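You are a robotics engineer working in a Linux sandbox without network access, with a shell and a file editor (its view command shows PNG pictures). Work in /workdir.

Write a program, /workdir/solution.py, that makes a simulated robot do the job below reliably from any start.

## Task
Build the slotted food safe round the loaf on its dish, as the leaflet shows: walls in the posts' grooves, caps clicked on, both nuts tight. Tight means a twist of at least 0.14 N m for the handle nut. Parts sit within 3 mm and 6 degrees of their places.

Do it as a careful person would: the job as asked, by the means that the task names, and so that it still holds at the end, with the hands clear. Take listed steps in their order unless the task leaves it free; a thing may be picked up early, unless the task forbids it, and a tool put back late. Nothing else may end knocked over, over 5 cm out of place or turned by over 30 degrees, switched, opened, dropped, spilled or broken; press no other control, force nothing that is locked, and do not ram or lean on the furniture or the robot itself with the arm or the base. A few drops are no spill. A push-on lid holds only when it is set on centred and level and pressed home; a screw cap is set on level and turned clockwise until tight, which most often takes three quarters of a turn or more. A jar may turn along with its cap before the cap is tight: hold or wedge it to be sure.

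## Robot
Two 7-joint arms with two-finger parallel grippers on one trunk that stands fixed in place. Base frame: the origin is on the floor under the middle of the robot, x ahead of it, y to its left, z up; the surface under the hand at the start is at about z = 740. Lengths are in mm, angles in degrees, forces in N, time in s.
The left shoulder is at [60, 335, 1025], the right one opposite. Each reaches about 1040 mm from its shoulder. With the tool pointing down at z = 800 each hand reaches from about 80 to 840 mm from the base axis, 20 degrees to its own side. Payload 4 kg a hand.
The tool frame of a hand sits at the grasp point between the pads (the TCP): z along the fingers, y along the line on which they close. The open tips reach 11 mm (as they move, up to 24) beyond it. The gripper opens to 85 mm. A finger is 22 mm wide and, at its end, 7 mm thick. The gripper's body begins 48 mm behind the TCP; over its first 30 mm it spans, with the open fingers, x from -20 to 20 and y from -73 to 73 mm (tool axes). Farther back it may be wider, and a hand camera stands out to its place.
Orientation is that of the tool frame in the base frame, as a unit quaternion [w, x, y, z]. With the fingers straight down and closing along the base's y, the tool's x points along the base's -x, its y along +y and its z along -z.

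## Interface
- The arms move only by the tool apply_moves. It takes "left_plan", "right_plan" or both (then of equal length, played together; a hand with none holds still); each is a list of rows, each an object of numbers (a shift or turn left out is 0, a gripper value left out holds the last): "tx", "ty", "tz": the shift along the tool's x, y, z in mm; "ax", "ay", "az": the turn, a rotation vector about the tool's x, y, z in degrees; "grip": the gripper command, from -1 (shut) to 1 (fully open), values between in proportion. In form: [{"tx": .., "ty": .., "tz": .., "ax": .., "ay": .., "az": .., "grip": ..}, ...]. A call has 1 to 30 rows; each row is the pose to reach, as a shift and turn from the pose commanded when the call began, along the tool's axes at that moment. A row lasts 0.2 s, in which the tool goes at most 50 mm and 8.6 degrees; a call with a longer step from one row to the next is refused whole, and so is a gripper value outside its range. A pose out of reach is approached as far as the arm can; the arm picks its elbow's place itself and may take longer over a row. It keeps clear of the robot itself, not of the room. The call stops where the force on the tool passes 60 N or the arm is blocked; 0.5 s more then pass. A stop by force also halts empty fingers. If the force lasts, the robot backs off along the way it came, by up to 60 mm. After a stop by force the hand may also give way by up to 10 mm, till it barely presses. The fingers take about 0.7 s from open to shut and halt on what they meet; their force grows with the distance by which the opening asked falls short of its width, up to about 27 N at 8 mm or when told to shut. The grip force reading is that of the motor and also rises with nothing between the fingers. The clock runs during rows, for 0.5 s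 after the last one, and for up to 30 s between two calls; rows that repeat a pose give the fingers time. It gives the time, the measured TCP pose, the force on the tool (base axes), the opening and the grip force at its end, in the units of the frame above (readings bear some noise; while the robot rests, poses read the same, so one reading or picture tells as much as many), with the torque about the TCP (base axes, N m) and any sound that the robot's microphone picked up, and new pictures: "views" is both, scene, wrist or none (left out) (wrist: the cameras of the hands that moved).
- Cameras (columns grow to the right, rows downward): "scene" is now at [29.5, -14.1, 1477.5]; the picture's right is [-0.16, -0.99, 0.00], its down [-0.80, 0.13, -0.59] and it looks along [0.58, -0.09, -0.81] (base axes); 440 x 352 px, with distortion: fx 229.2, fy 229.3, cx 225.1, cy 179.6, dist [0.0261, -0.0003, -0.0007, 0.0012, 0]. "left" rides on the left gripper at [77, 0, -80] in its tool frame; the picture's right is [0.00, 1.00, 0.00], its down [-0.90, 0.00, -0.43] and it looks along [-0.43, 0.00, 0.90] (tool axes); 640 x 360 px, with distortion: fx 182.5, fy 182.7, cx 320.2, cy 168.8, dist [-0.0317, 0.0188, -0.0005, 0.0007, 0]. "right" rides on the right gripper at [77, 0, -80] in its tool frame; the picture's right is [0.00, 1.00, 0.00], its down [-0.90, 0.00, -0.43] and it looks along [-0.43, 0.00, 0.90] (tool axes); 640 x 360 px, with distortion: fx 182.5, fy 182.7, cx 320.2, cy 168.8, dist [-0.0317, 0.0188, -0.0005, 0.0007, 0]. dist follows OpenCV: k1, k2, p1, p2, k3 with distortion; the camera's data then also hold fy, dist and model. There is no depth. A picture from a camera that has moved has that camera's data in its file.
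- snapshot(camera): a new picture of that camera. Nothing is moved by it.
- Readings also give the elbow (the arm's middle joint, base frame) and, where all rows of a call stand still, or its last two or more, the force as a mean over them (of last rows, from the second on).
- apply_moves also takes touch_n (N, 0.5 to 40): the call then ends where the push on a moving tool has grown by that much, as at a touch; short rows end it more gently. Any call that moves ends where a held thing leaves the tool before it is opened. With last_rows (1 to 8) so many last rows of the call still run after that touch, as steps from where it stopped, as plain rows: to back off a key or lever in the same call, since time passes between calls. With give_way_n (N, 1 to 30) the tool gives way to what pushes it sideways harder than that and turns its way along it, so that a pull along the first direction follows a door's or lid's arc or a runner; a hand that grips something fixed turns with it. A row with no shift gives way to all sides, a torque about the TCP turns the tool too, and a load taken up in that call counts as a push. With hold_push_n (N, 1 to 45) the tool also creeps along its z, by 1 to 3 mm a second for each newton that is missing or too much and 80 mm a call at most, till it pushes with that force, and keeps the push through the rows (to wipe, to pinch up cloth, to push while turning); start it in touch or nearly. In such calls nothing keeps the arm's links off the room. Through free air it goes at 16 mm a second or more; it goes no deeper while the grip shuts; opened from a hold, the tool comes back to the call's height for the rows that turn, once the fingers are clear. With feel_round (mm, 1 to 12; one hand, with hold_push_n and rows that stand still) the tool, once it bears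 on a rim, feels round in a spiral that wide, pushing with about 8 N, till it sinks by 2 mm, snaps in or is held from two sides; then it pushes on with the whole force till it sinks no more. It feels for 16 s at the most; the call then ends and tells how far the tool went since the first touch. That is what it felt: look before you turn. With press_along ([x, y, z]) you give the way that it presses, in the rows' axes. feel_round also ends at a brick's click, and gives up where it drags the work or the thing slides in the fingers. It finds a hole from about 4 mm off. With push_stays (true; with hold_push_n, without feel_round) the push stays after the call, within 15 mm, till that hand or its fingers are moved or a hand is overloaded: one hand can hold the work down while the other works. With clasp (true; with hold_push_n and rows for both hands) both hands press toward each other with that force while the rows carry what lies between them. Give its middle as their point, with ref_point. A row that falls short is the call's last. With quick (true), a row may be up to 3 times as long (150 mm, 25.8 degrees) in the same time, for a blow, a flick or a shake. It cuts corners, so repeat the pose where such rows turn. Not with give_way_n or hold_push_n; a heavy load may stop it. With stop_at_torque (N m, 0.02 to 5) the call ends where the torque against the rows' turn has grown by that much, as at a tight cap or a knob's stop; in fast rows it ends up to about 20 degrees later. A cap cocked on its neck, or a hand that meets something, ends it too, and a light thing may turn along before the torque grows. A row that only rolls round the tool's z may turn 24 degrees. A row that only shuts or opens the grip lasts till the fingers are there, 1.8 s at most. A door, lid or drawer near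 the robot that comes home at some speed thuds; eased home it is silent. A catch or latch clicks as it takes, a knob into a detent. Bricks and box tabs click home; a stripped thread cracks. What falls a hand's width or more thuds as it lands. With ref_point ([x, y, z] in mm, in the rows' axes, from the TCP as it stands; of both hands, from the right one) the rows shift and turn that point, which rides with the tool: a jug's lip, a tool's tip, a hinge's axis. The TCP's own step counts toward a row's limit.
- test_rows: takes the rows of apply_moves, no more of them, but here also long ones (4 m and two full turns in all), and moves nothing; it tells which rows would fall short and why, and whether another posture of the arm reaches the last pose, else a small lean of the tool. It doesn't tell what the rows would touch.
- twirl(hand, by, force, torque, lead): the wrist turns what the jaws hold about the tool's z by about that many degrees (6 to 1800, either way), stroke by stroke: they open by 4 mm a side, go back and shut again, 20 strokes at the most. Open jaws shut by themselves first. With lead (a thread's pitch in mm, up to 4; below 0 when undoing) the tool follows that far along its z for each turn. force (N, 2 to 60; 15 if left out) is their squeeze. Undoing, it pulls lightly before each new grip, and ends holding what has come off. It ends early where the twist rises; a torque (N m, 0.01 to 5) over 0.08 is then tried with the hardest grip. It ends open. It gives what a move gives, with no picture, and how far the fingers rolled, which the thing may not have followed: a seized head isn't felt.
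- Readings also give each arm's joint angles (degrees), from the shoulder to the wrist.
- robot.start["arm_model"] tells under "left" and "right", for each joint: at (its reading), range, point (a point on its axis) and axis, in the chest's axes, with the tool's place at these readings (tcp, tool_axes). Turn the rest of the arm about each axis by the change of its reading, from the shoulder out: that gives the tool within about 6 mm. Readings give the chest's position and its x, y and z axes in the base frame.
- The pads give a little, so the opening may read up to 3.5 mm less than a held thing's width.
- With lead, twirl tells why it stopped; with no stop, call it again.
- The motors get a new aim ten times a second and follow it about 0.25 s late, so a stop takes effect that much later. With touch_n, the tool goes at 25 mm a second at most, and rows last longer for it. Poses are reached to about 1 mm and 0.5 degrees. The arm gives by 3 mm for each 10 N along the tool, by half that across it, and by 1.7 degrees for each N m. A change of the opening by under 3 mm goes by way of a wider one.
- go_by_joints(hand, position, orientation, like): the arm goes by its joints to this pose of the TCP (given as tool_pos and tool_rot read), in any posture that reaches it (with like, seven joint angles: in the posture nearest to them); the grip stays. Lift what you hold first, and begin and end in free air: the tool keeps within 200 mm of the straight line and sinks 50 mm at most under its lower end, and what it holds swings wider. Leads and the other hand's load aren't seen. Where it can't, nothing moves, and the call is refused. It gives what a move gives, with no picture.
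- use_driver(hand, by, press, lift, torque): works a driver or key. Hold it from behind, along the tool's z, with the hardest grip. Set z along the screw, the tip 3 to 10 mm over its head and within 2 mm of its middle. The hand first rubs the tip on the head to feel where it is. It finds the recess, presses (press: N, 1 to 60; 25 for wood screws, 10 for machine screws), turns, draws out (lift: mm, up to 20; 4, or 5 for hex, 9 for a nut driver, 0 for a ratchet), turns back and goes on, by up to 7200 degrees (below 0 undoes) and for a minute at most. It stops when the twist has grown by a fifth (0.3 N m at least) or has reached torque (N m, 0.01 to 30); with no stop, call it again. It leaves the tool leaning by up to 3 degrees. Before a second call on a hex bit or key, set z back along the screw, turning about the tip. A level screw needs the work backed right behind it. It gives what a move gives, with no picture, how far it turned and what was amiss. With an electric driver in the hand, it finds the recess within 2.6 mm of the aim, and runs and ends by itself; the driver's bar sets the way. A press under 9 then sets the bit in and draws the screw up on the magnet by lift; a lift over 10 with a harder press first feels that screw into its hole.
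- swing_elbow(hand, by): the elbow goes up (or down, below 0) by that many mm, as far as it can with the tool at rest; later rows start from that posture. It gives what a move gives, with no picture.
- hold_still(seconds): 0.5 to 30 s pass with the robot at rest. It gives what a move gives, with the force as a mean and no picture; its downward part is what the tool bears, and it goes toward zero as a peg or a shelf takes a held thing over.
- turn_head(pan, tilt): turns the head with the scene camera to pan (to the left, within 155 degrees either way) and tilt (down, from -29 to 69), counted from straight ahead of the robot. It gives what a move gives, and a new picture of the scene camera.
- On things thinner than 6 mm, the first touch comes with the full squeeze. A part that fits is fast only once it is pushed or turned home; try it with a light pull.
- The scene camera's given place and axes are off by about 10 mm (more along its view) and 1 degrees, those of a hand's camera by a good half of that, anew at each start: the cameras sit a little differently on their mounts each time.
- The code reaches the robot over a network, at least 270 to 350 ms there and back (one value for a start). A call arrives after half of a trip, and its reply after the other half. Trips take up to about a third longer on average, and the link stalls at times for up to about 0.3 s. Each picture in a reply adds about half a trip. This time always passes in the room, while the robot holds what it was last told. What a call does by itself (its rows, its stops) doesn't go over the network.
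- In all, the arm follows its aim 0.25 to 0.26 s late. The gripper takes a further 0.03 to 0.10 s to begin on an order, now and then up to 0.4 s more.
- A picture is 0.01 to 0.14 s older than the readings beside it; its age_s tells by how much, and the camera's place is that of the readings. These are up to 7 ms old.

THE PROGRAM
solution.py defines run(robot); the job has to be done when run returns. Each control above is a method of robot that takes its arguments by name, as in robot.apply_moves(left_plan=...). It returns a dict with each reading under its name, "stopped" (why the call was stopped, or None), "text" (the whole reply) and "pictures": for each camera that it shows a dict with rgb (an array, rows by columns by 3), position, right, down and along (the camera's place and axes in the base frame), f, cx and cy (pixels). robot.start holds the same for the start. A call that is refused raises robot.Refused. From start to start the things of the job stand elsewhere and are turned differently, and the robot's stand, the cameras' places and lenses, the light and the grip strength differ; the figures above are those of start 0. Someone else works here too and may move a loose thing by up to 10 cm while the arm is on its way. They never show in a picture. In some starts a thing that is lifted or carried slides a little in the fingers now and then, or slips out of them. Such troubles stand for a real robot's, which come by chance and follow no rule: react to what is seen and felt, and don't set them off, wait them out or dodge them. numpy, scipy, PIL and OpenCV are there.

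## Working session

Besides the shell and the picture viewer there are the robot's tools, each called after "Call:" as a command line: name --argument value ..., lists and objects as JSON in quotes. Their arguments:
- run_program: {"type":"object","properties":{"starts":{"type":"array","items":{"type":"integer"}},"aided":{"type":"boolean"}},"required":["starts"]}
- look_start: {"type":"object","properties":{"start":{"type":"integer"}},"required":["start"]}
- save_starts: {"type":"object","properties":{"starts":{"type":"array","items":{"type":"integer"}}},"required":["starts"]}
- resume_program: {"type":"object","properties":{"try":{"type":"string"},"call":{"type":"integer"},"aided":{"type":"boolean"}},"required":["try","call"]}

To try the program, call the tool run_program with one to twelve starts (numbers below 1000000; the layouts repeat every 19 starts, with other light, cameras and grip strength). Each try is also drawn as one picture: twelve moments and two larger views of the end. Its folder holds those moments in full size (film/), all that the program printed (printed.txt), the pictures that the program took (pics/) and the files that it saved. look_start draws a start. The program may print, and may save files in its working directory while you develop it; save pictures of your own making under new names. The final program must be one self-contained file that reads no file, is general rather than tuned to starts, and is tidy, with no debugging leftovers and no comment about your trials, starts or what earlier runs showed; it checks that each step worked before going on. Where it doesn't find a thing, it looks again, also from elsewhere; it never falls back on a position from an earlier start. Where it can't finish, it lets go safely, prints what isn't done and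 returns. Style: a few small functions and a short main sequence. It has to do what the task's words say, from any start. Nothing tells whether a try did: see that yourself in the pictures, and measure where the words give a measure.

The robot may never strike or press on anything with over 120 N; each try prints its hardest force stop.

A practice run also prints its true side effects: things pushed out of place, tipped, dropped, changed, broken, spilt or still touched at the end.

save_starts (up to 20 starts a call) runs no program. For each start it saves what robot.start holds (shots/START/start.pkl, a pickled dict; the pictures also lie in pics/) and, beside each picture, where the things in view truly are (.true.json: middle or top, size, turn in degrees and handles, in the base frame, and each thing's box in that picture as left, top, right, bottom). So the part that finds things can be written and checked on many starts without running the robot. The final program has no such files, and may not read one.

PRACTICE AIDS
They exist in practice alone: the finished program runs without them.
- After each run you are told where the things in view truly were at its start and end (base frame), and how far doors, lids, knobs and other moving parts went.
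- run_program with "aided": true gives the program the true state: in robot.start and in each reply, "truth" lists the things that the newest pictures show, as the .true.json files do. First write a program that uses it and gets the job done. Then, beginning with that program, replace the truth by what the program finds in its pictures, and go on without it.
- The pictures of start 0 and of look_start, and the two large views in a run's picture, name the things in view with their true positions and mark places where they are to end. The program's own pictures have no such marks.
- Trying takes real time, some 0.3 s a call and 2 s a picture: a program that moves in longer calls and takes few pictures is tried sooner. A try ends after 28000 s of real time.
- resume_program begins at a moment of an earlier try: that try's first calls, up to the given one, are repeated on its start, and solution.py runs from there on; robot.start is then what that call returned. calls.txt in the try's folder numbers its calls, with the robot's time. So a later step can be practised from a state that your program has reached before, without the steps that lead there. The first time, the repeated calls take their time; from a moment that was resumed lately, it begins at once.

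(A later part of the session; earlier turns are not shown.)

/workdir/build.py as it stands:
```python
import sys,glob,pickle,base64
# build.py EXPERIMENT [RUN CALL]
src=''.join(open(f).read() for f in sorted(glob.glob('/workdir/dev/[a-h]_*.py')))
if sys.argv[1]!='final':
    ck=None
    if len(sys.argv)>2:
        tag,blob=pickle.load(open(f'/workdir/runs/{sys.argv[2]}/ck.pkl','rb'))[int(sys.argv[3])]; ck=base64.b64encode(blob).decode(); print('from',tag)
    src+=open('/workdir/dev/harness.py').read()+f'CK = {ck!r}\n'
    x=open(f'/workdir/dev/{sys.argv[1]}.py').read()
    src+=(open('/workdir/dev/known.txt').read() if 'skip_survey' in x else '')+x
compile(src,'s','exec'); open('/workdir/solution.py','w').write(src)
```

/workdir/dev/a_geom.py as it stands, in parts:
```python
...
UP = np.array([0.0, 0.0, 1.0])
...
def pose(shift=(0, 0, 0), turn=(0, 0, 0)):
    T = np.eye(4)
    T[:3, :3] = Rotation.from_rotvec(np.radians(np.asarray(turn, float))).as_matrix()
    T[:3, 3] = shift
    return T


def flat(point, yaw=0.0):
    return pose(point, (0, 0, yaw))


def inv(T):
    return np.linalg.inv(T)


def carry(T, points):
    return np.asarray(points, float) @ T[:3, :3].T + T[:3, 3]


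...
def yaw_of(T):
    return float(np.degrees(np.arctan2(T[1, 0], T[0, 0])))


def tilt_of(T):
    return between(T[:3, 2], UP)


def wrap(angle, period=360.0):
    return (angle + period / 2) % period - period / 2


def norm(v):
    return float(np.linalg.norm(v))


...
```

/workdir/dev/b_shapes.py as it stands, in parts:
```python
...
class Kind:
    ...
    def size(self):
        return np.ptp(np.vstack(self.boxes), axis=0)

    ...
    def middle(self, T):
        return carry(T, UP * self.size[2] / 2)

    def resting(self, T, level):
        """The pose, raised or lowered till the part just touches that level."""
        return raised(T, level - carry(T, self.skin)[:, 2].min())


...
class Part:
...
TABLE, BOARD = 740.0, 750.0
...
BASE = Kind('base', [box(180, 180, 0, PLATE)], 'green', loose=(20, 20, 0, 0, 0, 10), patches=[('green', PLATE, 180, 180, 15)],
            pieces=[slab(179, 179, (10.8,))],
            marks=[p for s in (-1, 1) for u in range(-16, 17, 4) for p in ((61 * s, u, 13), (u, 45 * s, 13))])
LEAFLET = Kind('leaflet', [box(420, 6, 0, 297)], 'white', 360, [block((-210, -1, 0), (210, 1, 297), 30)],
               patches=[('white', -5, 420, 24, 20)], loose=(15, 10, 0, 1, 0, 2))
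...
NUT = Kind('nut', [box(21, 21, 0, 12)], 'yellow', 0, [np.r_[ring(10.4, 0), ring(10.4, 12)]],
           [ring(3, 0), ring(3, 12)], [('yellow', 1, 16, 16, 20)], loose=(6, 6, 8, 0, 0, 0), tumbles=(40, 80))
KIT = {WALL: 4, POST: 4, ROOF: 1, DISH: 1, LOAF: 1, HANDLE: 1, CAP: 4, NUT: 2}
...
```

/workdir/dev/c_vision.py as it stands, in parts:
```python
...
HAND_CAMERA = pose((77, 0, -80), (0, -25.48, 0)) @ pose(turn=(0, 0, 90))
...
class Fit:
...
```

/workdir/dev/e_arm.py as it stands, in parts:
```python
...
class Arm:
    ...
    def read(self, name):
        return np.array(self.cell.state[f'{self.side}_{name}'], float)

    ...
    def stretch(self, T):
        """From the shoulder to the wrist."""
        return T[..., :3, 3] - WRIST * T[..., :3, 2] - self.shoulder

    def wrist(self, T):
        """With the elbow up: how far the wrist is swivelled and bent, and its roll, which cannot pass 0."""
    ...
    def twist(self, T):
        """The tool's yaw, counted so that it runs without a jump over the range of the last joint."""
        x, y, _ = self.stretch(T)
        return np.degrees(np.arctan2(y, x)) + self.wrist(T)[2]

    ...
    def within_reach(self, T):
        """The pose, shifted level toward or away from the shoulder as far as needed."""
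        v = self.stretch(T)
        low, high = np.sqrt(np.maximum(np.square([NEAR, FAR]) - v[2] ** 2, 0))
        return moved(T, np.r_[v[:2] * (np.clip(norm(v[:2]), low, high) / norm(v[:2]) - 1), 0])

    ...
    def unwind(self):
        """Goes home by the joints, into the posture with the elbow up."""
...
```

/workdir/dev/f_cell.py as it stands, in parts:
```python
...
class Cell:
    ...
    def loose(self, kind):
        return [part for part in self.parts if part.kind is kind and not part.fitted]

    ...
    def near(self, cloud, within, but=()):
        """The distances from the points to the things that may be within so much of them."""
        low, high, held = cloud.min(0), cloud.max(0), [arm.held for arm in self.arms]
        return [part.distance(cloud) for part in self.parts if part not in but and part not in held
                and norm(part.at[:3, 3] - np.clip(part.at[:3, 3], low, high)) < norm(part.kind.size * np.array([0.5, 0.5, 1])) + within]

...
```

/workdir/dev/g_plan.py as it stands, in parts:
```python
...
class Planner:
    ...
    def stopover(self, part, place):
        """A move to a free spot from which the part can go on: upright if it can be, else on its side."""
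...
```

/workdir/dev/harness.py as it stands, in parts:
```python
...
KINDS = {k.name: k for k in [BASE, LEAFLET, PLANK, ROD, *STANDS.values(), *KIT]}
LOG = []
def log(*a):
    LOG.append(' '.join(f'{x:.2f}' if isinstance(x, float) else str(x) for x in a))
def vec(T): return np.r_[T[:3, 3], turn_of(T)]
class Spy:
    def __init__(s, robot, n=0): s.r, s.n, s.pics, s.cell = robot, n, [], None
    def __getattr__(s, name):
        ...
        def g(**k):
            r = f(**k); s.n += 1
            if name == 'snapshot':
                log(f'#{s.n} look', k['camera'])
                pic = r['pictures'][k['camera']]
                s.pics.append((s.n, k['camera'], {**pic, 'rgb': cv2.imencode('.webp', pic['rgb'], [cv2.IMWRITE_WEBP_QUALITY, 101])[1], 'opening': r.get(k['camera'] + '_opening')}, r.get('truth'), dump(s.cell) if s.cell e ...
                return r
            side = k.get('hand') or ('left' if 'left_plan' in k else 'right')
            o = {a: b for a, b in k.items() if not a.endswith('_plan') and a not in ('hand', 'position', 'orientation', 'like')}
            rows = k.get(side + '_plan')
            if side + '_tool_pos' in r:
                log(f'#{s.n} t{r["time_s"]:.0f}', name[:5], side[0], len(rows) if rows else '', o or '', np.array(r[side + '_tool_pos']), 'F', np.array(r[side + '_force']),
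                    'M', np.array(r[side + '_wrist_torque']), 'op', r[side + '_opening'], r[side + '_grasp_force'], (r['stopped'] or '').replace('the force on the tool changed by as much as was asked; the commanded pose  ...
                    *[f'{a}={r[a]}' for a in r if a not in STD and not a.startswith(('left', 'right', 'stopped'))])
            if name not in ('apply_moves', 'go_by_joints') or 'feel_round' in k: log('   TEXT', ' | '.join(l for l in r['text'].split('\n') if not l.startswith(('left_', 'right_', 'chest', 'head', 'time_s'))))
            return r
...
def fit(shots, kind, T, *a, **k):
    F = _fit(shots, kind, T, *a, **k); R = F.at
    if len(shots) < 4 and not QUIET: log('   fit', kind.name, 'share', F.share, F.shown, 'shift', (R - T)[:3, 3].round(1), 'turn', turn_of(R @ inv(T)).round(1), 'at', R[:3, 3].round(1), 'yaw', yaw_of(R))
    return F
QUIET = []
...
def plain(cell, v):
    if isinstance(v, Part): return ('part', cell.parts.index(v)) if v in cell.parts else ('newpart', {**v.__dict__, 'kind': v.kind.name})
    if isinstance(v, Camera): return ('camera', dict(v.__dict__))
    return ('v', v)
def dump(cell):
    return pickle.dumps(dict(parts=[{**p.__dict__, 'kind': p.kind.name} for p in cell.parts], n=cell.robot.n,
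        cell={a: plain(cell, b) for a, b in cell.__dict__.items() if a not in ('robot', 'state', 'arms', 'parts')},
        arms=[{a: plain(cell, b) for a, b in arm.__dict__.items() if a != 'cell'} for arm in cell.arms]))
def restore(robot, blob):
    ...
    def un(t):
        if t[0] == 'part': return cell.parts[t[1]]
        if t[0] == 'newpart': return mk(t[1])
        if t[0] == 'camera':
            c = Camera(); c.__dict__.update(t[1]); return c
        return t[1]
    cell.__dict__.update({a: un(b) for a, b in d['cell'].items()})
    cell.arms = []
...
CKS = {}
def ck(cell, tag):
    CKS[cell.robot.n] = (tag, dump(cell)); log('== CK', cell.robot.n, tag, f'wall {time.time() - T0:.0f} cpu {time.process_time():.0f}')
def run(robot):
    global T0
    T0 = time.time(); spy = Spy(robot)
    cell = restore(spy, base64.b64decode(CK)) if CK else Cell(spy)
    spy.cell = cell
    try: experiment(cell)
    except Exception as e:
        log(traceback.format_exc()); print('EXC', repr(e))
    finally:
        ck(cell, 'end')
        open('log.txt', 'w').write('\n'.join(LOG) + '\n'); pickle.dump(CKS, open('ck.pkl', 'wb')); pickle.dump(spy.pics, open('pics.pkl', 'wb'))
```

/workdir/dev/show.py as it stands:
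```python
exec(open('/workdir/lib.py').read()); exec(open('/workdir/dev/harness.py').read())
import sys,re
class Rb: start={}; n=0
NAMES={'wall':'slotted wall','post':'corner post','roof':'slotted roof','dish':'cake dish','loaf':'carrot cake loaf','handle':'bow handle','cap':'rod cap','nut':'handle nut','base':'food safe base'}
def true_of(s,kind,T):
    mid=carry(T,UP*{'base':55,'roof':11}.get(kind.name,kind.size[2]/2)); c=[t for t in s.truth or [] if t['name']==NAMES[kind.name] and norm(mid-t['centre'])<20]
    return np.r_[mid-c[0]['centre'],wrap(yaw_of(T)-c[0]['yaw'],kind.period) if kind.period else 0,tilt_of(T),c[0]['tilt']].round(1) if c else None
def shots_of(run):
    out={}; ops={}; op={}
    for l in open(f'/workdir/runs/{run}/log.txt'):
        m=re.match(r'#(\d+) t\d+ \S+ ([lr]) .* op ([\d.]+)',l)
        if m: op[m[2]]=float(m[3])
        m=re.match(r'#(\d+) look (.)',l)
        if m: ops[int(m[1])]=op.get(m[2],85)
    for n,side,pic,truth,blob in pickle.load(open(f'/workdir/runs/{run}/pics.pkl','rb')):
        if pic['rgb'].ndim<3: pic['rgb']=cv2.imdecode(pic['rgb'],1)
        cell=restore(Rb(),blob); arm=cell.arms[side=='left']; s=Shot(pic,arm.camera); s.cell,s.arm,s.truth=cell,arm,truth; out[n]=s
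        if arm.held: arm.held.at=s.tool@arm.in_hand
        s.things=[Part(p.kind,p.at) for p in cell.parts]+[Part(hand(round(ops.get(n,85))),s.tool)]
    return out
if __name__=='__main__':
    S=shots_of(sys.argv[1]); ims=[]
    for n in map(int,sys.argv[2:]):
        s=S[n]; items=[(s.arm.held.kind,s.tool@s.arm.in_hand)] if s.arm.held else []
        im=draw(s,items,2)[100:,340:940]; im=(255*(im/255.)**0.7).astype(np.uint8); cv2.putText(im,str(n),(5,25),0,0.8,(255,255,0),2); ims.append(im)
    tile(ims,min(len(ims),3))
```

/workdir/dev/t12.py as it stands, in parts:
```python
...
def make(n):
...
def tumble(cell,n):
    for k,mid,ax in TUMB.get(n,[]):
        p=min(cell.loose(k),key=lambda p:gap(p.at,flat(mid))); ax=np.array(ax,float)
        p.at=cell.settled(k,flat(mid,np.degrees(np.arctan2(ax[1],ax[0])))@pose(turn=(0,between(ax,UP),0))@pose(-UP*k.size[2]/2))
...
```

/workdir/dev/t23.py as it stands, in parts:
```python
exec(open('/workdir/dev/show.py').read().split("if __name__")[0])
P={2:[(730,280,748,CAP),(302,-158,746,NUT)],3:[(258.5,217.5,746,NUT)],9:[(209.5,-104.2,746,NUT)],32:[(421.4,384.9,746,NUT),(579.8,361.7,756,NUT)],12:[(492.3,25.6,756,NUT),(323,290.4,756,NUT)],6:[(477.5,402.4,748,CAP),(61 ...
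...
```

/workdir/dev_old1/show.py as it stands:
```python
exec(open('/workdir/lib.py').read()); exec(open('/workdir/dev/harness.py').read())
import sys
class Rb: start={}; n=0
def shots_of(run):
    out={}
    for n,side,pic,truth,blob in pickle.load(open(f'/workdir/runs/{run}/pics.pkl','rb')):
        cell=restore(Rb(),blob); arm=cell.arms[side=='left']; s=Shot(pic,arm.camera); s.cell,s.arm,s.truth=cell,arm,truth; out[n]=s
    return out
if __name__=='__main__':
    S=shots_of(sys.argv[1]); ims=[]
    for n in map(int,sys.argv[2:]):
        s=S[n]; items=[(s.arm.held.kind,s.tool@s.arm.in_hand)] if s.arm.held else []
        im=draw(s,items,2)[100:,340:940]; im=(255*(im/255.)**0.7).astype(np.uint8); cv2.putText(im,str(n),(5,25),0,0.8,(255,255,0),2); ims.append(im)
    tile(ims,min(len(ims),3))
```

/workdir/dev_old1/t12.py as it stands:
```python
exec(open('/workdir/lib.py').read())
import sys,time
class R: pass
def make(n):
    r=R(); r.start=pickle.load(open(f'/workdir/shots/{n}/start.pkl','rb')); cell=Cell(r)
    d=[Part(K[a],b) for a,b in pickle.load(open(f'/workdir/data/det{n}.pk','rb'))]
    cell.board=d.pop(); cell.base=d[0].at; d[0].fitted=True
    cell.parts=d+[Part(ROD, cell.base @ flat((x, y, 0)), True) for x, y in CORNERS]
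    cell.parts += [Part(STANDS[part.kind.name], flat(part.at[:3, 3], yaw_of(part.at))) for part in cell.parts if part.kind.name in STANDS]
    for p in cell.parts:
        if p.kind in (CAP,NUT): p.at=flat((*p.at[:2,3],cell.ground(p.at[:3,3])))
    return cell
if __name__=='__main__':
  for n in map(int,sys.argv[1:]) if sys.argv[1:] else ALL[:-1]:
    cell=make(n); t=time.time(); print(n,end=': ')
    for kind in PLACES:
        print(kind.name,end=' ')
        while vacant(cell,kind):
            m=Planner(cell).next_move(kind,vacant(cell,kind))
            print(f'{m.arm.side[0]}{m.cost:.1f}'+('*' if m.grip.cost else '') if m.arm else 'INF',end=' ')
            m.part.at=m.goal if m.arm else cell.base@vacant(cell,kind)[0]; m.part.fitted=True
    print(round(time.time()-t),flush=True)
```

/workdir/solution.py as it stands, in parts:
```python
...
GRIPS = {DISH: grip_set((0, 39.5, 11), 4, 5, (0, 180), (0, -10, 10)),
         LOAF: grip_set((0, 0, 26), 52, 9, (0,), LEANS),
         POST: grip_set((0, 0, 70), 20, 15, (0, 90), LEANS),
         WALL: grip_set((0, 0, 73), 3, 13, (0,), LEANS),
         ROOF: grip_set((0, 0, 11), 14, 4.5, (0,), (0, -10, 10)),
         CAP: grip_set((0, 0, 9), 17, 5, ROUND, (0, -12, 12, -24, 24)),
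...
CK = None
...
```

```bash
cd /workdir && python3 - <<'E'
def sub(f,a,b):
    s=open(f).read(); assert s.count(a)==1,(f,a,s.count(a)); open(f,'w').write(s.replace(a,b))
sub('dev/e_arm.py','''        x, y, _ = self.stretch(T)
        return np.degrees(np.arctan2(y, x)) + self.wrist(T)[2]''','''        v = self.stretch(T)
        return np.degrees(np.arctan2(v[..., 1], v[..., 0])) + self.wrist(T)[2]''')
E
cat > sub.py <<'E'
def sub(f,a,b):
    f=f if '/' in f else [x for x in __import__('glob').glob(f'/workdir/dev/{f}_*.py')][0]
    s=open(f).read(); assert s.count(a)==1,(f,a,s.count(a)); open(f,'w').write(s.replace(a,b))
E
export OMP_NUM_THREADS=1 OPENBLAS_NUM_THREADS=1; python3 dev/t12.py 0 1 2 3 4 5 6 7 8 9 > /tmp/a.txt 2>&1 & python3 dev/t12.py 10 11 12 32 14 15 16 17 18 > /tmp/b.txt 2>&1; wait; cat /tmp/a.txt /tmp/b.txt
```

```text
0: dish r1.9* loaf r1.6* post r0.7 r0.9 r1.2* r1.3* wall r0.2 r0.3* r0.5* r0.8* roof r0.1 cap r2.8 l3.1 r3.7* l0.8*[>0 lean 24,24] r3.7* handle l1.1* nut r1.7* l2.0* 25
1: dish l1.4 loaf r2.2* post l0.7 l0.7 r0.7 l0.9* wall l0.2 r0.3* r0.4* l0.4* roof r0.3 cap r2.8 l2.9 l3.6* l1.4*[>0 lean 35,35] r2.8 handle l0.2 nut l1.6* r1.7 32
2: dish l1.6 loaf r2.0* post r0.7 r0.7 r0.9* r1.2* wall l0.1 l0.2 r0.4* l0.6* roof r0.2 cap r3.5 l3.6* l2.4*[>0 lean 12,12] r2.8 l2.6*[>108 lean 30,42] r1.4*[>0 lean 45,45] l3.7* handle l0.4* nut l1.1 l4.1* 53
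3: dish l1.3 loaf r1.3 post l0.6 l0.7 r0.7 l0.8* wall l0.2 r0.3* r0.4* l0.4* roof r0.3 cap l2.8 r2.8 l2.9 r3.5* handle l0.3 nut l1.1 r2.9* 36
4: dish l1.3 loaf l1.6* post r0.6 l0.6 l0.8 r0.8 wall r0.3* l0.4 l0.6* r0.6* roof r0.6* cap r2.8 r2.8 l3.7* l1.0*[>0 lean 24,24] l2.8 handle l0.2 nut r1.9 r2.1* 44
5: dish r2.3* loaf r2.0* post l0.7 r0.9* r1.0* r1.0* wall r0.1 r0.2 r0.2 l0.2 roof r0.3 cap l2.8 r2.9 r2.9 l3.7* handle l0.5* nut INF l2.5*[>0 lean 32,58] r1.1 39
6: dish l1.4* loaf r1.4 post l0.7 r0.7 l0.8* l1.0* wall l0.1 l0.2 r0.4* l0.5* roof r0.1 cap r2.9 l3.4 l1.2*[>0 lean 12,12] r2.8 l1.6*[>108 lean 30,42] l3.0*[>0 lean 45,45] l3.7* handle l1.0* nut l1.4 l1.3*[>0 lean 55,35] r1.0 45
7: dish l1.5 loaf r2.3* post l0.6 l0.7 l0.8 r0.8 wall r0.2 l0.3* r0.3* r0.4* roof r0.8* cap r2.9 r3.3 r3.6* l3.6* handle l0.1 nut r1.0 l1.1 29
8: dish l1.3 loaf r1.6* post l0.7 r0.7 r0.9 l0.9* wall l0.1 l0.2 l0.5* r0.5* roof r0.1 cap l2.9 l3.6* l4.0 l0.7*[>0 lean 24,24] r3.2 handle l0.2 nut r1.0 r1.3 25
9: dish l1.4 loaf r1.9* post r0.7 l0.8 l0.8 r1.0* wall r0.2 r0.3* l0.4* r0.4* roof r0.4* cap l2.9 r3.0 l3.3 l3.6* handle r3.0* nut l2.2* l3.7* 31
10: dish l1.3 loaf r1.9* post l0.6 r0.7 l0.7 l0.8* wall l0.2 r0.3* r0.4* l0.4* roof r0.4 cap l2.9 l2.9 l3.2 l1.7*[>0 lean 35,35] r2.8 handle l0.2 nut l1.1 r1.6* 25
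11: dish l1.4* loaf r1.6* post l0.6 r0.8 l0.7 l0.8 wall l0.2 r0.3* l0.4* r0.4 roof r0.3* cap l2.8 r2.9 l3.0 l3.7 handle l0.1 nut l1.1 l1.6 25
12: dish l2.4* loaf r2.3* post l0.7 r0.8 r0.9 r1.1* wall r0.2 l0.3 r0.3* l0.3* roof r0.2 cap r2.8 l2.8 r3.2 r3.3 handle l0.7* nut r1.2 r1.4 28
32: dish l1.3 loaf r2.5* post l0.6 r0.7 l0.7 l0.7 wall l0.2 r0.3* l0.4* r0.4* roof r0.3* cap l2.9 l3.0 r3.8* l3.0*[>0 lean 12,12] r3.6* handle l0.2 nut l1.3 l3.5* 31
14: dish l1.4* loaf r2.1* post l0.7 l0.7 r0.7 l0.8* wall l0.1 r0.3* r0.4* l0.4* roof r0.3 cap r2.8 r2.8 l3.0 l1.1*[>0 lean 35,35] r3.5 handle l0.2 nut r1.0 l1.1 38
15: dish l1.3 loaf l1.5* post l0.7 l0.7 r0.7 l0.8* wall l0.2 r0.3* r0.4* l0.4* roof r0.4* cap r2.8 r2.8 l2.9 l2.9 handle r1.2* nut r1.0 l2.2* 28
16: dish l1.4* loaf r1.9* post l0.7 l0.7 r0.7 l0.8* wall l0.1 r0.3* r0.4* l0.4* roof r0.3 cap l2.8 r3.1 l3.5 r3.8* handle l0.1 nut l1.1 l1.5 28
17: dish l1.4 loaf r2.4* post l0.6 r0.6 l0.7 r0.7 wall l0.2 l0.4 l0.5* r0.5* roof r0.3 cap l2.8 l3.3 r3.3 l3.7* handle r1.4* nut l1.6* r9.6* 43
18: dish l1.4* loaf l3.1* post l0.6 l0.7 l0.8 r1.0* wall r0.2 r0.2 r0.2 l0.3 roof r0.6* cap l2.8 r3.1 r3.1 r3.8* handle r0.2 nut l2.0* l2.2 29
```

```bash
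cd /workdir && python3 - <<'E'
from sub import sub
sub('b','''        local = carry(inv(self.at), points)
        over = np.array([np.maximum(low - local, local - high) for low, high in self.kind.boxes])
        return''','''        local = carry(inv(self.at), points)
        corners = np.vstack(self.kind.boxes)
        local = local[(np.abs(local - (corners.min(0) + corners.max(0)) / 2) < self.kind.size / 2 + within).all(1)]
        if not len(local):
            return within
        over = np.array([np.maximum(low - local, local - high) for low, high in self.kind.boxes])
        return''')
sub('b','''    def distance(self, points):
        """How far the nearest of the points is from the part; below 0 inside it."""''','''    def distance(self, points, within=15.0):
        """How far the nearest of the points is from the part, if within so much; below 0 inside it."""''')
sub('f','''        return [part.distance(cloud) for part in self.parts if part not in but and part not in held
                and norm(part.at[:3, 3] - np.clip(part.at[:3, 3], low, high)) < norm(part.kind.size * np.array([0.5, 0.5, 1])) + within]''',
'''        close = [part for part in self.parts if part not in but and part not in held
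                 and norm(part.at[:3, 3] - np.clip(part.at[:3, 3], low, high)) < norm(part.kind.size * np.array([0.5, 0.5, 1])) + within]
        return [part.distance(cloud if part.kind is LEAFLET else cloud[cloud[:, 2] < part.top + within], within) for part in close]''')
sub('f','part.distance(cloud if part.kind is LEAFLET else cloud[cloud[:, 2] < part.top + within], within)','part.distance(cloud[cloud[:, 2] < part.top + within], within)')
sub('b','''    def distance(self''','''    @property
    def top(self):
        return self.kind.middle(self.at)[2] + np.abs(self.at[2, :3]) @ self.kind.size / 2

    def distance(self''')
sub('g','''            self.known[key] = 2 * (np.maximum(1 - distances / 15, 0) ** 2).sum() + 3 * spoilt if fits else np.inf''',
'''            self.known[key] = 2 * (np.maximum(1 - np.sort(distances)[:3] / 10, 0) ** 2).sum() + 3 * spoilt if fits else np.inf''')
sub('g',"self.cell.near(cloud, 15, [part]) + [self.cell.board.distance(sunk) - 1.5 if len(sunk) else 15])","self.cell.near(cloud, 10, [part]) + [self.cell.board.distance(sunk) - 1.5])")
sub('g',"return move if move.cost < 4 else min(move, self.stopover(part, place), key=lambda way: way.cost + 3 * (way is not move))","return move if move.cost < 4.5 else min(move, self.stopover(part, place), key=lambda way: way.cost + 3 * (way is not move))")
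E
export OMP_NUM_THREADS=1 OPENBLAS_NUM_THREADS=1; python3 -m cProfile -s tottime dev/t12.py 17 2>&1 | head -18 | cut -c1-200; cat > /tmp/q.py <<'E'
exec(open('/workdir/dev/t12.py').read().split("if __name__")[0])
for n in (5,17):
    cell=make(n); tumble(cell,n)
    for p in cell.loose(NUT): print(n,p.at[:3,3],carry(inv(cell.board.at),p.at[:3,3]),[(q.kind.name,round(q.distance(p.at[None,:3,3],99))) for q in cell.parts if q is not p and q.distance(p.at[None,:3,3],99)<70])
E
python3 /tmp/q.py
```

```text
17: dish l0.6 loaf r2.1* post l0.2 r0.2 l0.2 r0.3 wall l0.2 l0.4 r0.5* l0.5* roof r0.3 cap l1.3 l1.3 r1.7 l2.3* handle r1.4* nut l0.8* r7.0* 17
         19904363 function calls (19880121 primitive calls) in 17.797 seconds

   Ordered by: internal time

   ncalls  tottime  percall  cumtime  percall filename:lineno(function)
   514408    3.022    0.000    3.022    0.000 {method 'reduce' of 'numpy.ufunc' objects}
    79607    1.902    0.000    5.932    0.000 <string>:157(distance)
     6467    1.751    0.000   11.193    0.002 <string>:756(near)
   182661    1.151    0.000    1.180    0.000 <string>:35(carry)
    96408    1.010    0.000    3.323    0.000 numeric.py:1556(cross)
   510174    0.992    0.000    1.839    0.000 _linalg.py:2623(norm)
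   586480    0.832    0.000    1.309    0.000 numeric.py:1420(normalize_axis_tuple)
   289224    0.547    0.000    2.087    0.000 numeric.py:1482(moveaxis)
    16068    0.339    0.000    4.331    0.000 <string>:605(wrist)
    79607    0.336    0.000    0.763    0.000 _linalg.py:557(inv)
    41389    0.279    0.000    0.392    0.000 <string>:20(pose)
   405624    0.273    0.000    1.523    0.000 <string>:55(norm)
5 [433.45 278.81 740.  ] [-448.2   -28.05    0.  ] [('wall', 45), ('wall', 49), ('rack', 51), ('rack', 53)]
5 [254.01 -77.6  750.4 ] [ -91.94 -207.77   10.4 ] []
17 [636.11 -78.92 750.  ] [ 59.07 174.83  10.  ] [('base', 24), ('leaflet', 67), ('rod', 38)]
17 [503.   358.61 750.  ] [-378.5    41.84   10.  ] [('wall', 50), ('rack', 41)]
```

```bash
cd /workdir && python3 - <<'E'
s=open('dev/harness.py').read()
s=s.replace("def __init__(s, robot, n=0): s.r, s.n, s.pics, s.cell = robot, n, [], None","def __init__(s, robot, n=0): s.r, s.n, s.pics, s.cell, s.truth = robot, n, [], None, []")
s=s.replace("""                log(f'#{s.n} look', k['camera'])
""","""                log(f'#{s.n} look', k['camera']); s.truth = r.get('truth') or []
""")
s=s.replace("len(shots) < 4 and not QUIET","len(shots) < 4 and not QUIET and kind.name not in ('board',)")
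s=s[:s.index('def run(robot):')]+'''NAMES={'wall':'slotted wall','post':'corner post','roof':'slotted roof','dish':'cake dish','loaf':'carrot cake loaf','handle':'bow handle','cap':'rod cap','nut':'handle nut','base':'food safe base'}
def versus(truth, kind, T):
    mid = carry(T, UP * {'base': 55, 'roof': 11}.get(kind.name, kind.size[2] / 2))
    c = sorted([t for t in truth or [] if t['name'] == NAMES[kind.name] and norm(mid - t['centre']) < 25], key=lambda t: norm(mid - t['centre']))
    return np.r_[mid - c[0]['centre'], wrap(yaw_of(T) - c[0]['yaw'], kind.period) if kind.period else 0, tilt_of(T), c[0]['tilt']].round(1) if c else None
def vs(cell, *parts):
    if cell.robot.truth: log('   VS', *[f'{p.kind.name} {versus(cell.robot.truth, p.kind, p.at)}' for p in parts], 'base', versus(cell.robot.truth, BASE, cell.base))
def spy_on(name, before=None, after=None):
    f = globals()[name]
    def g(*a, **k):
        if before: before(*a)
        try: r = f(*a, **k)
        except Trouble as e:
            if not getattr(e, 'told', 0): log('!! TROUBLE in', name, e); e.told = 1
            raise
        if after: after(r, *a)
        return r
    globals()[name] = g
def anchor(cell):
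    for arm in cell.arms:
        if not arm.parked and ANCHOR:
            try: cell.state = cell.robot.go_by_joints(hand=arm.side, position=arm.read('tool_pos').tolist(), orientation=arm.read('tool_rot').tolist(), like=arm.read('joint angles').tolist())
            except cell.robot.Refused as e: log('anchor refused', e)
ANCHOR = False
spy_on('sight', lambda c, m: log('SIGHT', m.part.kind.name, m.arm and m.arm.side, float(m.cost), m.part.at[:3, 3].round(1)), lambda r, c, m: vs(c, m.part))
spy_on('take', lambda c, m: log('TAKE', m.part.kind.name, m.arm.side, float(m.cost), 'grip', float(m.grip.cost), m.start[:3, 3].round(1), 'tilt', float(tilt_of(m.start)), 'lean', 180 - tilt_of(m.start @ m.grip.tool), '->', 'STOP' if m.place is None else '', vec(inv(c.base) @ m.goal).round(0), 'lean', 180 - tilt_of(m.goal @ m.grip.tool)))
spy_on('aim', None, lambda r, c, arm, *a: (vs(c, Part(arm.held.kind, Shot0[0].tool @ arm.in_hand)), log('   off', (arm.tool - r)[:2, 3])))
spy_on('seat', None, lambda r, arm, goal: log('HEIGHT', float(r), 'off', (arm.tool - goal)[:2, 3]))
spy_on('click', None, lambda r, arm: log('CLICK', r))
spy_on('put', None, lambda r, c, m: vs(c, m.part))
spy_on('set_down', lambda m, at: log('SET_DOWN', at[:3, 3].round(1)))
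spy_on('bring', None, lambda r, c, k: (anchor(c), ck(c, k.name)))
for _n in ('centre', 'square', 'tighten'): spy_on(_n, lambda c, p, _n=_n: log(_n.upper(), vec(inv(c.base) @ p.at).round(0)), lambda r, c, p, _n=_n: (vs(c, p), anchor(c), ck(c, _n)))
spy_on('let_go', lambda c: log('LET_GO'))
Shot0 = [None]
_look = Arm.look
def look(self):
    Shot0[0] = _look(self); return Shot0[0]
Arm.look = look
_run, _Cell = run, Cell
def experiment(cell):
    global Cell
    Cell = lambda robot: cell
    _run(cell.robot)
def run(robot):
    global T0
    T0 = time.time(); spy = Spy(robot)
    cell = restore(spy, base64.b64decode(CK)) if CK else Cell(spy)
    spy.cell = cell
    try: experiment(cell)
    except Exception as e:
        log(traceback.format_exc()); print('EXC', repr(e))
    finally:
        ck(cell, 'end')
        open('log.txt', 'w').write('\\n'.join(LOG) + '\\n'); pickle.dump(CKS, open('ck.pkl', 'wb')); pickle.dump(spy.pics, open('pics.pkl', 'wb'))
'''
open('dev/harness.py','w').write(s)
s=open('dev/show.py').read()
a=s.index('NAMES='); b=s.index('def shots_of')
s=s[:a]+"def true_of(s,kind,T): return versus(s.truth,kind,T)\n"+s[b:]
s=s.replace("Part(p.kind,p.at) for p in cell.parts","Part(p.kind,p.at,p.fitted) for p in cell.parts")
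open('dev/show.py','w').write(s)
E
echo "ANCHOR = True" > dev/x4.py; echo "" > dev/x5.py
cat > dev/fake.py <<'E'
exec(open('/workdir/dev/t12.py').read().split("if __name__")[0])
n=int(sys.argv[1]); FAIL=float(sys.argv[2]) if sys.argv[2:] else 0
c0=make(n); tumble(c0,n); rng=np.random.default_rng(int(sys.argv[3]) if sys.argv[3:] else 0)
def fit(shots,kind,T,*a,**k): return Fit(T.copy(),0 if rng.random()<FAIL/3 else 90,100)
def fit_tumbled(shots,kind,T):
    t=tilt_of(T)
    return Fit(kind.resting(flat(T[:3,3]),BOARD) if 1<t<25 else T,90,100)
def detect(shots,kind,count,chart,known): yield Fit(flat((400+rng.random()*50,-250+rng.random()*50,BOARD)),90,100)
exec(open('/workdir/dev/harness.py').read()); CK=None
class Fake:
    class Refused(Exception): pass
    def __init__(s):
        s.start=c0.robot.start; s.st={k:v for k,v in s.start.items() if k!='truth'}; s.st['text']=''; s.st['stopped']=None; s.k=0; s.t=0
    def T(s,h):
        T=pose(s.st[h+'_tool_pos']); T[:3,:3]=Rotation.from_quat(np.roll(s.st[h+'_tool_rot'],-1)).as_matrix(); return T
    def set(s,h,T): s.st={**s.st,h+'_tool_pos':T[:3,3].tolist(),h+'_tool_rot':np.roll(Rotation.from_matrix(T[:3,:3]).as_quat(),1).tolist(),'time_s':s.t}
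    def apply_moves(s,**k):
        h='left' if 'left_plan' in k else 'right'; rows=k[h+'_plan']; assert 1<=len(rows)<=30; prev=np.eye(4); s.t+=.85+.2*len(rows)
        for r in rows:
            P=pose([r[a] for a in('tx','ty','tz')],[r[a] for a in('ax','ay','az')]); d=vec(inv(prev)@P); prev=P
            assert norm(d[:3])<=50 and (norm(d[3:])<=8.6 or norm(d[:5])<1e-6 and abs(d[5])<=24),d
        s.set(h,s.T(h)@P); s.st['stopped']=None; s.st['heard']='snap'
        if 'grip' in r:
            o=(r['grip']+1)*42.6; near=[p for p in c0.parts if p.kind in KIT and p.distance(carry(s.T(h),[[0,0,15]]))<6]
            if near and o<s.st[h+'_opening']: o=max(o,GRIPS[min(near,key=lambda p:(not p.fitted and 0,p.distance(carry(s.T(h),[[0,0,18]])))).kind][0].width)
            s.st[h+'_opening']=o
        if 'stop_at_torque' in k:
            s.k+=1
            if s.k%20==0: s.st['stopped']='torque'; s.st[h+'_wrist_torque']=[0,0,.22]
        if rng.random()<FAIL/5: s.st['stopped']='the held thing left the tool'
        return s.st
    def go_by_joints(s,hand,position,orientation,like):
        s.st={**s.st,hand+'_tool_pos':position,hand+'_tool_rot':orientation}; return s.st
    def snapshot(s,camera):
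        P=s.T(camera)@HAND_CAMERA; s.t+=.5
        return {**s.st,'pictures':{camera:{**s.start['pictures'][camera],'position':P[:3,3],'right':P[:3,0],'down':P[:3,1],'along':P[:3,2]}}}
spy=Spy(Fake()); c0.robot=spy; spy.cell=c0; T0=time.time()
c0.survey=lambda:[a.unwind() for a in c0.arms]
experiment(c0); print('t',spy.r.t,'calls',spy.n,'pics',len(spy.pics),'cpu',time.process_time()); open('/tmp/fake.log','w').write('\n'.join(LOG))
E
export OMP_NUM_THREADS=1 OPENBLAS_NUM_THREADS=1; python3 dev/fake.py 6 2>&1 | tail -12; python3 dev/fake.py 5 0.1 2>&1 | tail -22
```

```text
  File "<string>", line 1265, in build
  File "<string>", line 1252, in persist
  File "<string>", line 83, in g
  File "<string>", line 1148, in bring
  File "<string>", line 83, in g
  File "<string>", line 1018, in sight
  File "<string>", line 719, in look_from
  File "<string>", line 109, in look
  File "<string>", line 667, in look
  File "<string>", line 21, in g
  File "<string>", line 50, in dump
_pickle.PicklingError: Can't pickle <function <lambda> at 0x7f313198e5c0>: attribute lookup <lambda> on __main__ failed
Traceback (most recent call last):
  File "/workdir/dev/fake.py", line 39, in <module>
    experiment(c0); print('t',spy.r.t,'calls',spy.n,'pics',len(spy.pics),'cpu',time.process_time()); open('/tmp/fake.log','w').write('\n'.join(LOG))
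    ~~~~~~~~~~^^^^
  File "<string>", line 115, in experiment
  File "<string>", line 1282, in run
  File "<string>", line 1265, in build
  File "<string>", line 1252, in persist
  File "<string>", line 83, in g
  File "<string>", line 1148, in bring
  File "<string>", line 83, in g
  File "<string>", line 1018, in sight
  File "<string>", line 719, in look_from
  File "<string>", line 109, in look
  File "<string>", line 667, in look
  File "<string>", line 21, in g
  File "<string>", line 50, in dump
_pickle.PicklingError: Can't pickle <function <lambda> at 0x7f498f5ae5c0>: attribute lookup <lambda> on __main__ failed
```

```bash
cd /workdir && sed -i 's/^c0.survey=lambda:\[a.unwind() for a in c0.arms\]/Cell.survey=lambda c:[a.unwind() for a in c.arms]/' dev/fake.py && python3 - <<'E'
from sub import sub
sub('/workdir/dev/harness.py',"    return ('v', v)","    if isinstance(v, list) and v and isinstance(v[0], tuple): return ('lost', [(k.name, p) for k, p in v])\n    return ('v', v)")
sub('/workdir/dev/harness.py',"        return t[1]\n","        if t[0] == 'lost': return [(KINDS[k], p) for k, p in t[1]]\n        return t[1]\n")
E
export OMP_NUM_THREADS=1 OPENBLAS_NUM_THREADS=1; python3 dev/fake.py 6 2>&1 | tail -8 | cut -c1-200; python3 dev/fake.py 5 0.1 2>&1 | tail -12 | cut -c1-200; wc -l dev/[a-h]_*.py
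```

```text
t 944.8500000000017 calls 425 pics 82 cpu 28.012543116
Trouble: the right hand did not get through: the held thing left the tool
Trouble: the post is not in its place
Trouble: the post is not in its place
Trouble: the post slipped out of the fingers
Trouble: the wall slipped out of the fingers
Trouble: the roof slipped out of the fingers
Trouble: no hand gets at the roof
Trouble: no hand gets at the roof
Trouble: no hand gets at the roof
Trouble: no hand gets at the roof
Not done: roof, cap, handle, nut (no hand gets at the roof)
t 683.3500000000006 calls 310 pics 103 cpu 22.58245973
   84 dev/a_geom.py
  142 dev/b_shapes.py
  324 dev/c_vision.py
  183 dev/e_arm.py
  123 dev/f_cell.py
  148 dev/g_plan.py
  284 dev/h_steps.py
 1288 total
```

```bash
cd /workdir && python3 build.py x4
```

```text
(no output)
```

Call:
run_program --starts '[120]' --aided true

```text
start 120: the program ran to its end; ended at 945 s after 372 calls; force stops 0; side effects: none; picture: runs/016_start120/film.png
truly, at the start (base frame, mm): cake dish middle [397.0, -270.0, 758.0], turned -86.0 degrees; carrot cake loaf middle [480.0, -486.0, 770.0], turned 47.0 degrees; corner post middle [387.0, 30.0, 792.0], turned -90.0 degrees; corner post middle [387.0, -28.0, 792.0], turned -180.0 degrees; corner post middle [387.0, -86.0, 792.0], turned 90.0 degrees; corner post middle [387.0, -144.0, 792.0], turned 0.0 degrees; slotted wall middle [369.0, 270.0, 792.0], turned -90.0 degrees; slotted wall middle [414.0, 270.0, 792.0], turned -90.0 degrees; slotted wall middle [459.0, 270.0, 792.0], turned -90.0 degrees; slotted wall middle [504.0, 270.0, 792.0], turned -90.0 degrees; slotted roof middle [587.0, -305.0, 761.0], turned -87.0 degrees; bow handle middle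 [542.0, 69.0, 776.0], turned -9.0 degrees; rod cap middle [721.0, 374.0, 748.0], turned 81.0 degrees; rod cap middle [721.0, 198.0, 748.0], turned 130.0 degrees; rod cap middle [477.0, 402.0, 748.0], turned 154.0 degrees; rod cap middle [358.0, 73.0, 758.0], turned -35.0 degrees
truly, at the end (base frame, mm): cake dish middle [560.0, -77.0, 770.0], turned -91.0 degrees; carrot cake loaf middle [560.0, -77.0, 786.0], turned -91.0 degrees; corner post middle [485.0, 0.0, 804.0], turned -91.0 degrees; corner post middle [633.0, -154.0, 804.0], turned 88.0 degrees; corner post middle [636.0, -4.0, 804.0], turned 172.0 degrees; corner post middle [482.0, -151.0, 804.0], turned -4.0 degrees; slotted wall middle [723.0, -128.0, 748.0], turned -80.0 degrees; slotted wall middle [433.0, 385.0, 757.0], turned -69.0 degrees; slotted wall middle [484.0, -76.0, 804.0], turned -91.0 degrees; slotted wall middle [554.0, 240.0, 762.0], turned -84.0 degrees; slotted roof middle [587.0, -305.0, 761.0], turned -87.0 degrees; bow handle middle [542.0, 69.0, 776.0], turned -9.0 degrees; rod cap middle [721.0, 374.0, 748.0], turned 81.0 degrees; rod cap middle [721.0, 198.0, 748.0], turned 130.0 degrees; rod cap middle [501.0, 423.0, 748.0], turned 4.0 degrees; handle nut middle [610.0, 385.0, 750.0], turned -4.0 degrees
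Trouble: the wall does not go in
Trouble: the wall is not where it was seen
Trouble: the wall does not go in
Trouble: the wall is not where it was seen
Trouble: a wall is nowhere to be seen
Trouble: the wall is not where it was seen
Trouble: a wall is nowhere to be seen
Not done: wall, roof, cap, handle, nut (a wall is nowhere to be seen)
```

```bash
cd /workdir; cat > short.sh <<'E'
#!/bin/bash
# short.sh RUN [width]: the log without noise
sed -e 's/ M \[[^]]*\]//' -e 's/stopped in row \([0-9]*\) ([a-z]* hand): TOUCH/TOUCH@\1/' -e "s/{'touch_n': /{t/" -e 's/  */ /g' -e 's/\[ /[/g' -e 's/ \]/]/g' -e 's/\. / /g' -e 's/\.\]/]/g' /workdir/runs/$1/log.txt | grep -v -E '^#[0-9]+ look' | cut -c1-${2:-260}
E
./short.sh 016_start120 170 | grep -E "^(TAKE|HEIGHT|!!| VS|CLICK|SET|CENTRE|SQUARE|TIGHTEN)" | head -60
```

```text
 VS dish [0.3 -0 0 0 0 0] base None
TAKE dish left 0.77 grip 0.20 [397.3 -270 750] tilt 0.00 lean 10.00 -> [0 0 12 0 0 0] lean 10.00
 VS dish [-0.2 -0.6 -0.5 0.1 0.6 0] base None
 VS dish [-0.2 -0.3 -0 0 0.1 1] base [0.1 -0.2 0 0.1 0 0]
HEIGHT -0.82 off [0.12 -0.12]
 VS dish [-0.6 -0.4 0 0.1 0 0] base [0.4 -0.4 0 0.1 0 0]
 VS loaf [0.5 0 1.5 -0.5 2.2 0] base [0.4 -0.4 0 0.1 0 0]
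TAKE loaf right 0.81 grip 0.00 [480.1 -485.3 751.5] tilt 2.24 lean 2.24 -> [0 0 16 0 0 -0] lean 0.00
 VS loaf [0.1 -2.1 2.2 0.1 0.7 1] base [0.9 -0.6 0 0 0 0]
 VS loaf [0.8 -1.8 0.9 -0.3 0.2 1] base [0.7 -0.1 0 -0 0 0]
HEIGHT 1.51 off [-0.59 1.63]
 VS loaf [0.8 -3.2 0 -0 0 0] base [0.8 -0.2 0 -0 0 0]
CENTRE [0 0 16 0 0 -0]
 VS loaf [0.5 -0 0.1 0.7 0 0] base [0.8 -0.2 0 -0 0 0]
TAKE loaf right 0.98 grip 0.00 [572.8 -66.9 766.1] tilt 0.00 lean 0.00 -> [0 0 16 0 0 0] lean 0.00
SET_DOWN [573.1 -70 766]
 VS loaf [0.6 0.4 -0.1 0.2 0 0] base [1.1 -0 0 -0 0 0]
 VS loaf [0.6 0.5 -0.1 0.2 0 0] base [1.1 0.1 0 -0 0 0]
 VS post [0.6 0.1 0.5 0.1 0 0] base [1.1 0.1 0 -0 0 0]
TAKE post right 0.27 grip 0.00 [387.6 30.1 750] tilt 0.00 lean 0.00 -> [75 75 12 0 0 180] lean 0.00
 VS post [1 0.4 0 0.3 0.3 1] base [1 0.6 0 0 0 0]
HEIGHT -0.31 off [-1.21 -1.13]
 VS post [0.8 0.6 0.5 -0.8 0 0] base None
 VS post [0.6 0.3 0.5 -0.1 0 0] base None
TAKE post right 0.32 grip 0.00 [387.6 -27.7 750] tilt 0.00 lean 0.00 -> [-75 -75 12 0 0 -0] lean 0.00
 VS post [0.2 0.2 -0 -0.7 0.4 1] base [0.6 0.2 0 0.3 0 0]
HEIGHT -0.42 off [-0.08 -1.26]
 VS post [0.7 0.2 0.5 -1 0 0] base [0.6 0.2 0 0 0 0]
 VS post [0.7 -0.1 0.5 0.2 0 0] base [0.6 0.2 0 0 0 0]
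TAKE post right 0.41 grip 0.20 [387.7 -144.1 750] tilt 0.00 lean 10.00 -> [-75 75 12 -0 -0 -90] lean 10.00
 VS post [0.8 -0.5 0.9 -0.6 1 0] base [0.9 -0.2 0 0.1 0 0]
HEIGHT 1.10 off [-1.41 -0.31]
 VS post [0.9 0.6 0.5 -1.6 0 0] base [1.7 -0.2 0 -0.6 0 0]
 VS post [0.7 0 0.5 -0.6 0 0] base None
TAKE post right 0.81 grip 0.20 [387.7 -86 750] tilt 0.00 lean 10.00 -> [75 -75 12 0 0 90] lean 10.00
 VS post [0.2 0.6 0.1 -0.4 0.3 1] base None
HEIGHT -0.31 off [0.91 -0.73]
 VS post [0.5 0.2 0.5 -0.5 0 0] base None
 VS wall [0.6 0.1 0 0 2.3 3] base None
TAKE wall left 0.00 grip 0.00 [502.9 270.1 750.1] tilt 2.31 lean 2.31 -> [0 75 12 0 0 -0] lean 0.00
 VS wall [-0.2 0.1 3.9 -0.4 0.6 1] base None
HEIGHT 81.20 off [6.8 4.14]
 VS wall [-1.2 3.3 2.9 -0.5 0.8 7] base None
HEIGHT 59.85 off [3.34 9.18]
 VS wall [0.3 2.3 2 -0.5 20.1 23] base None
HEIGHT 60.10 off [-1.81 3.99]
!! TROUBLE in put the wall does not go in
SET_DOWN [502.9 270.1 750.1]
 VS wall [1.7 -0.6 0 0.6 0 3] base None
TAKE wall right 0.21 grip 0.20 [370.7 269.4 750] tilt 0.00 lean 10.00 -> [0 -75 12 0 0 180] lean 10.00
 VS wall [0.2 0.5 0.6 -0.1 0.3 0] base [2.4 -0.5 0 0 0 0]
HEIGHT 63.49 off [1.02 5.79]
 VS wall [0.4 7 -3.2 0 0.2 16] base [0.7 0.8 0 0.4 0 0]
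HEIGHT 50.88 off [0.19 2.5]
 VS wall [0.3 8.6 -7.1 0.2 0.6 28] base [0.4 -0.2 0 0.3 0 0]
HEIGHT 37.31 off [2.43 2.89]
 VS wall None base [1.2 -0.2 0 0.1 0 0]
!! TROUBLE in sight the wall is not where it was seen
 VS wall [0.5 -0 0 -0.1 2.6 3] base None
TAKE wall left 0.03 grip 0.00 [457.6 269.9 750.1] tilt 2.56 lean 2.56 -> [0 75 12 0 0 0] lean 0.00
```

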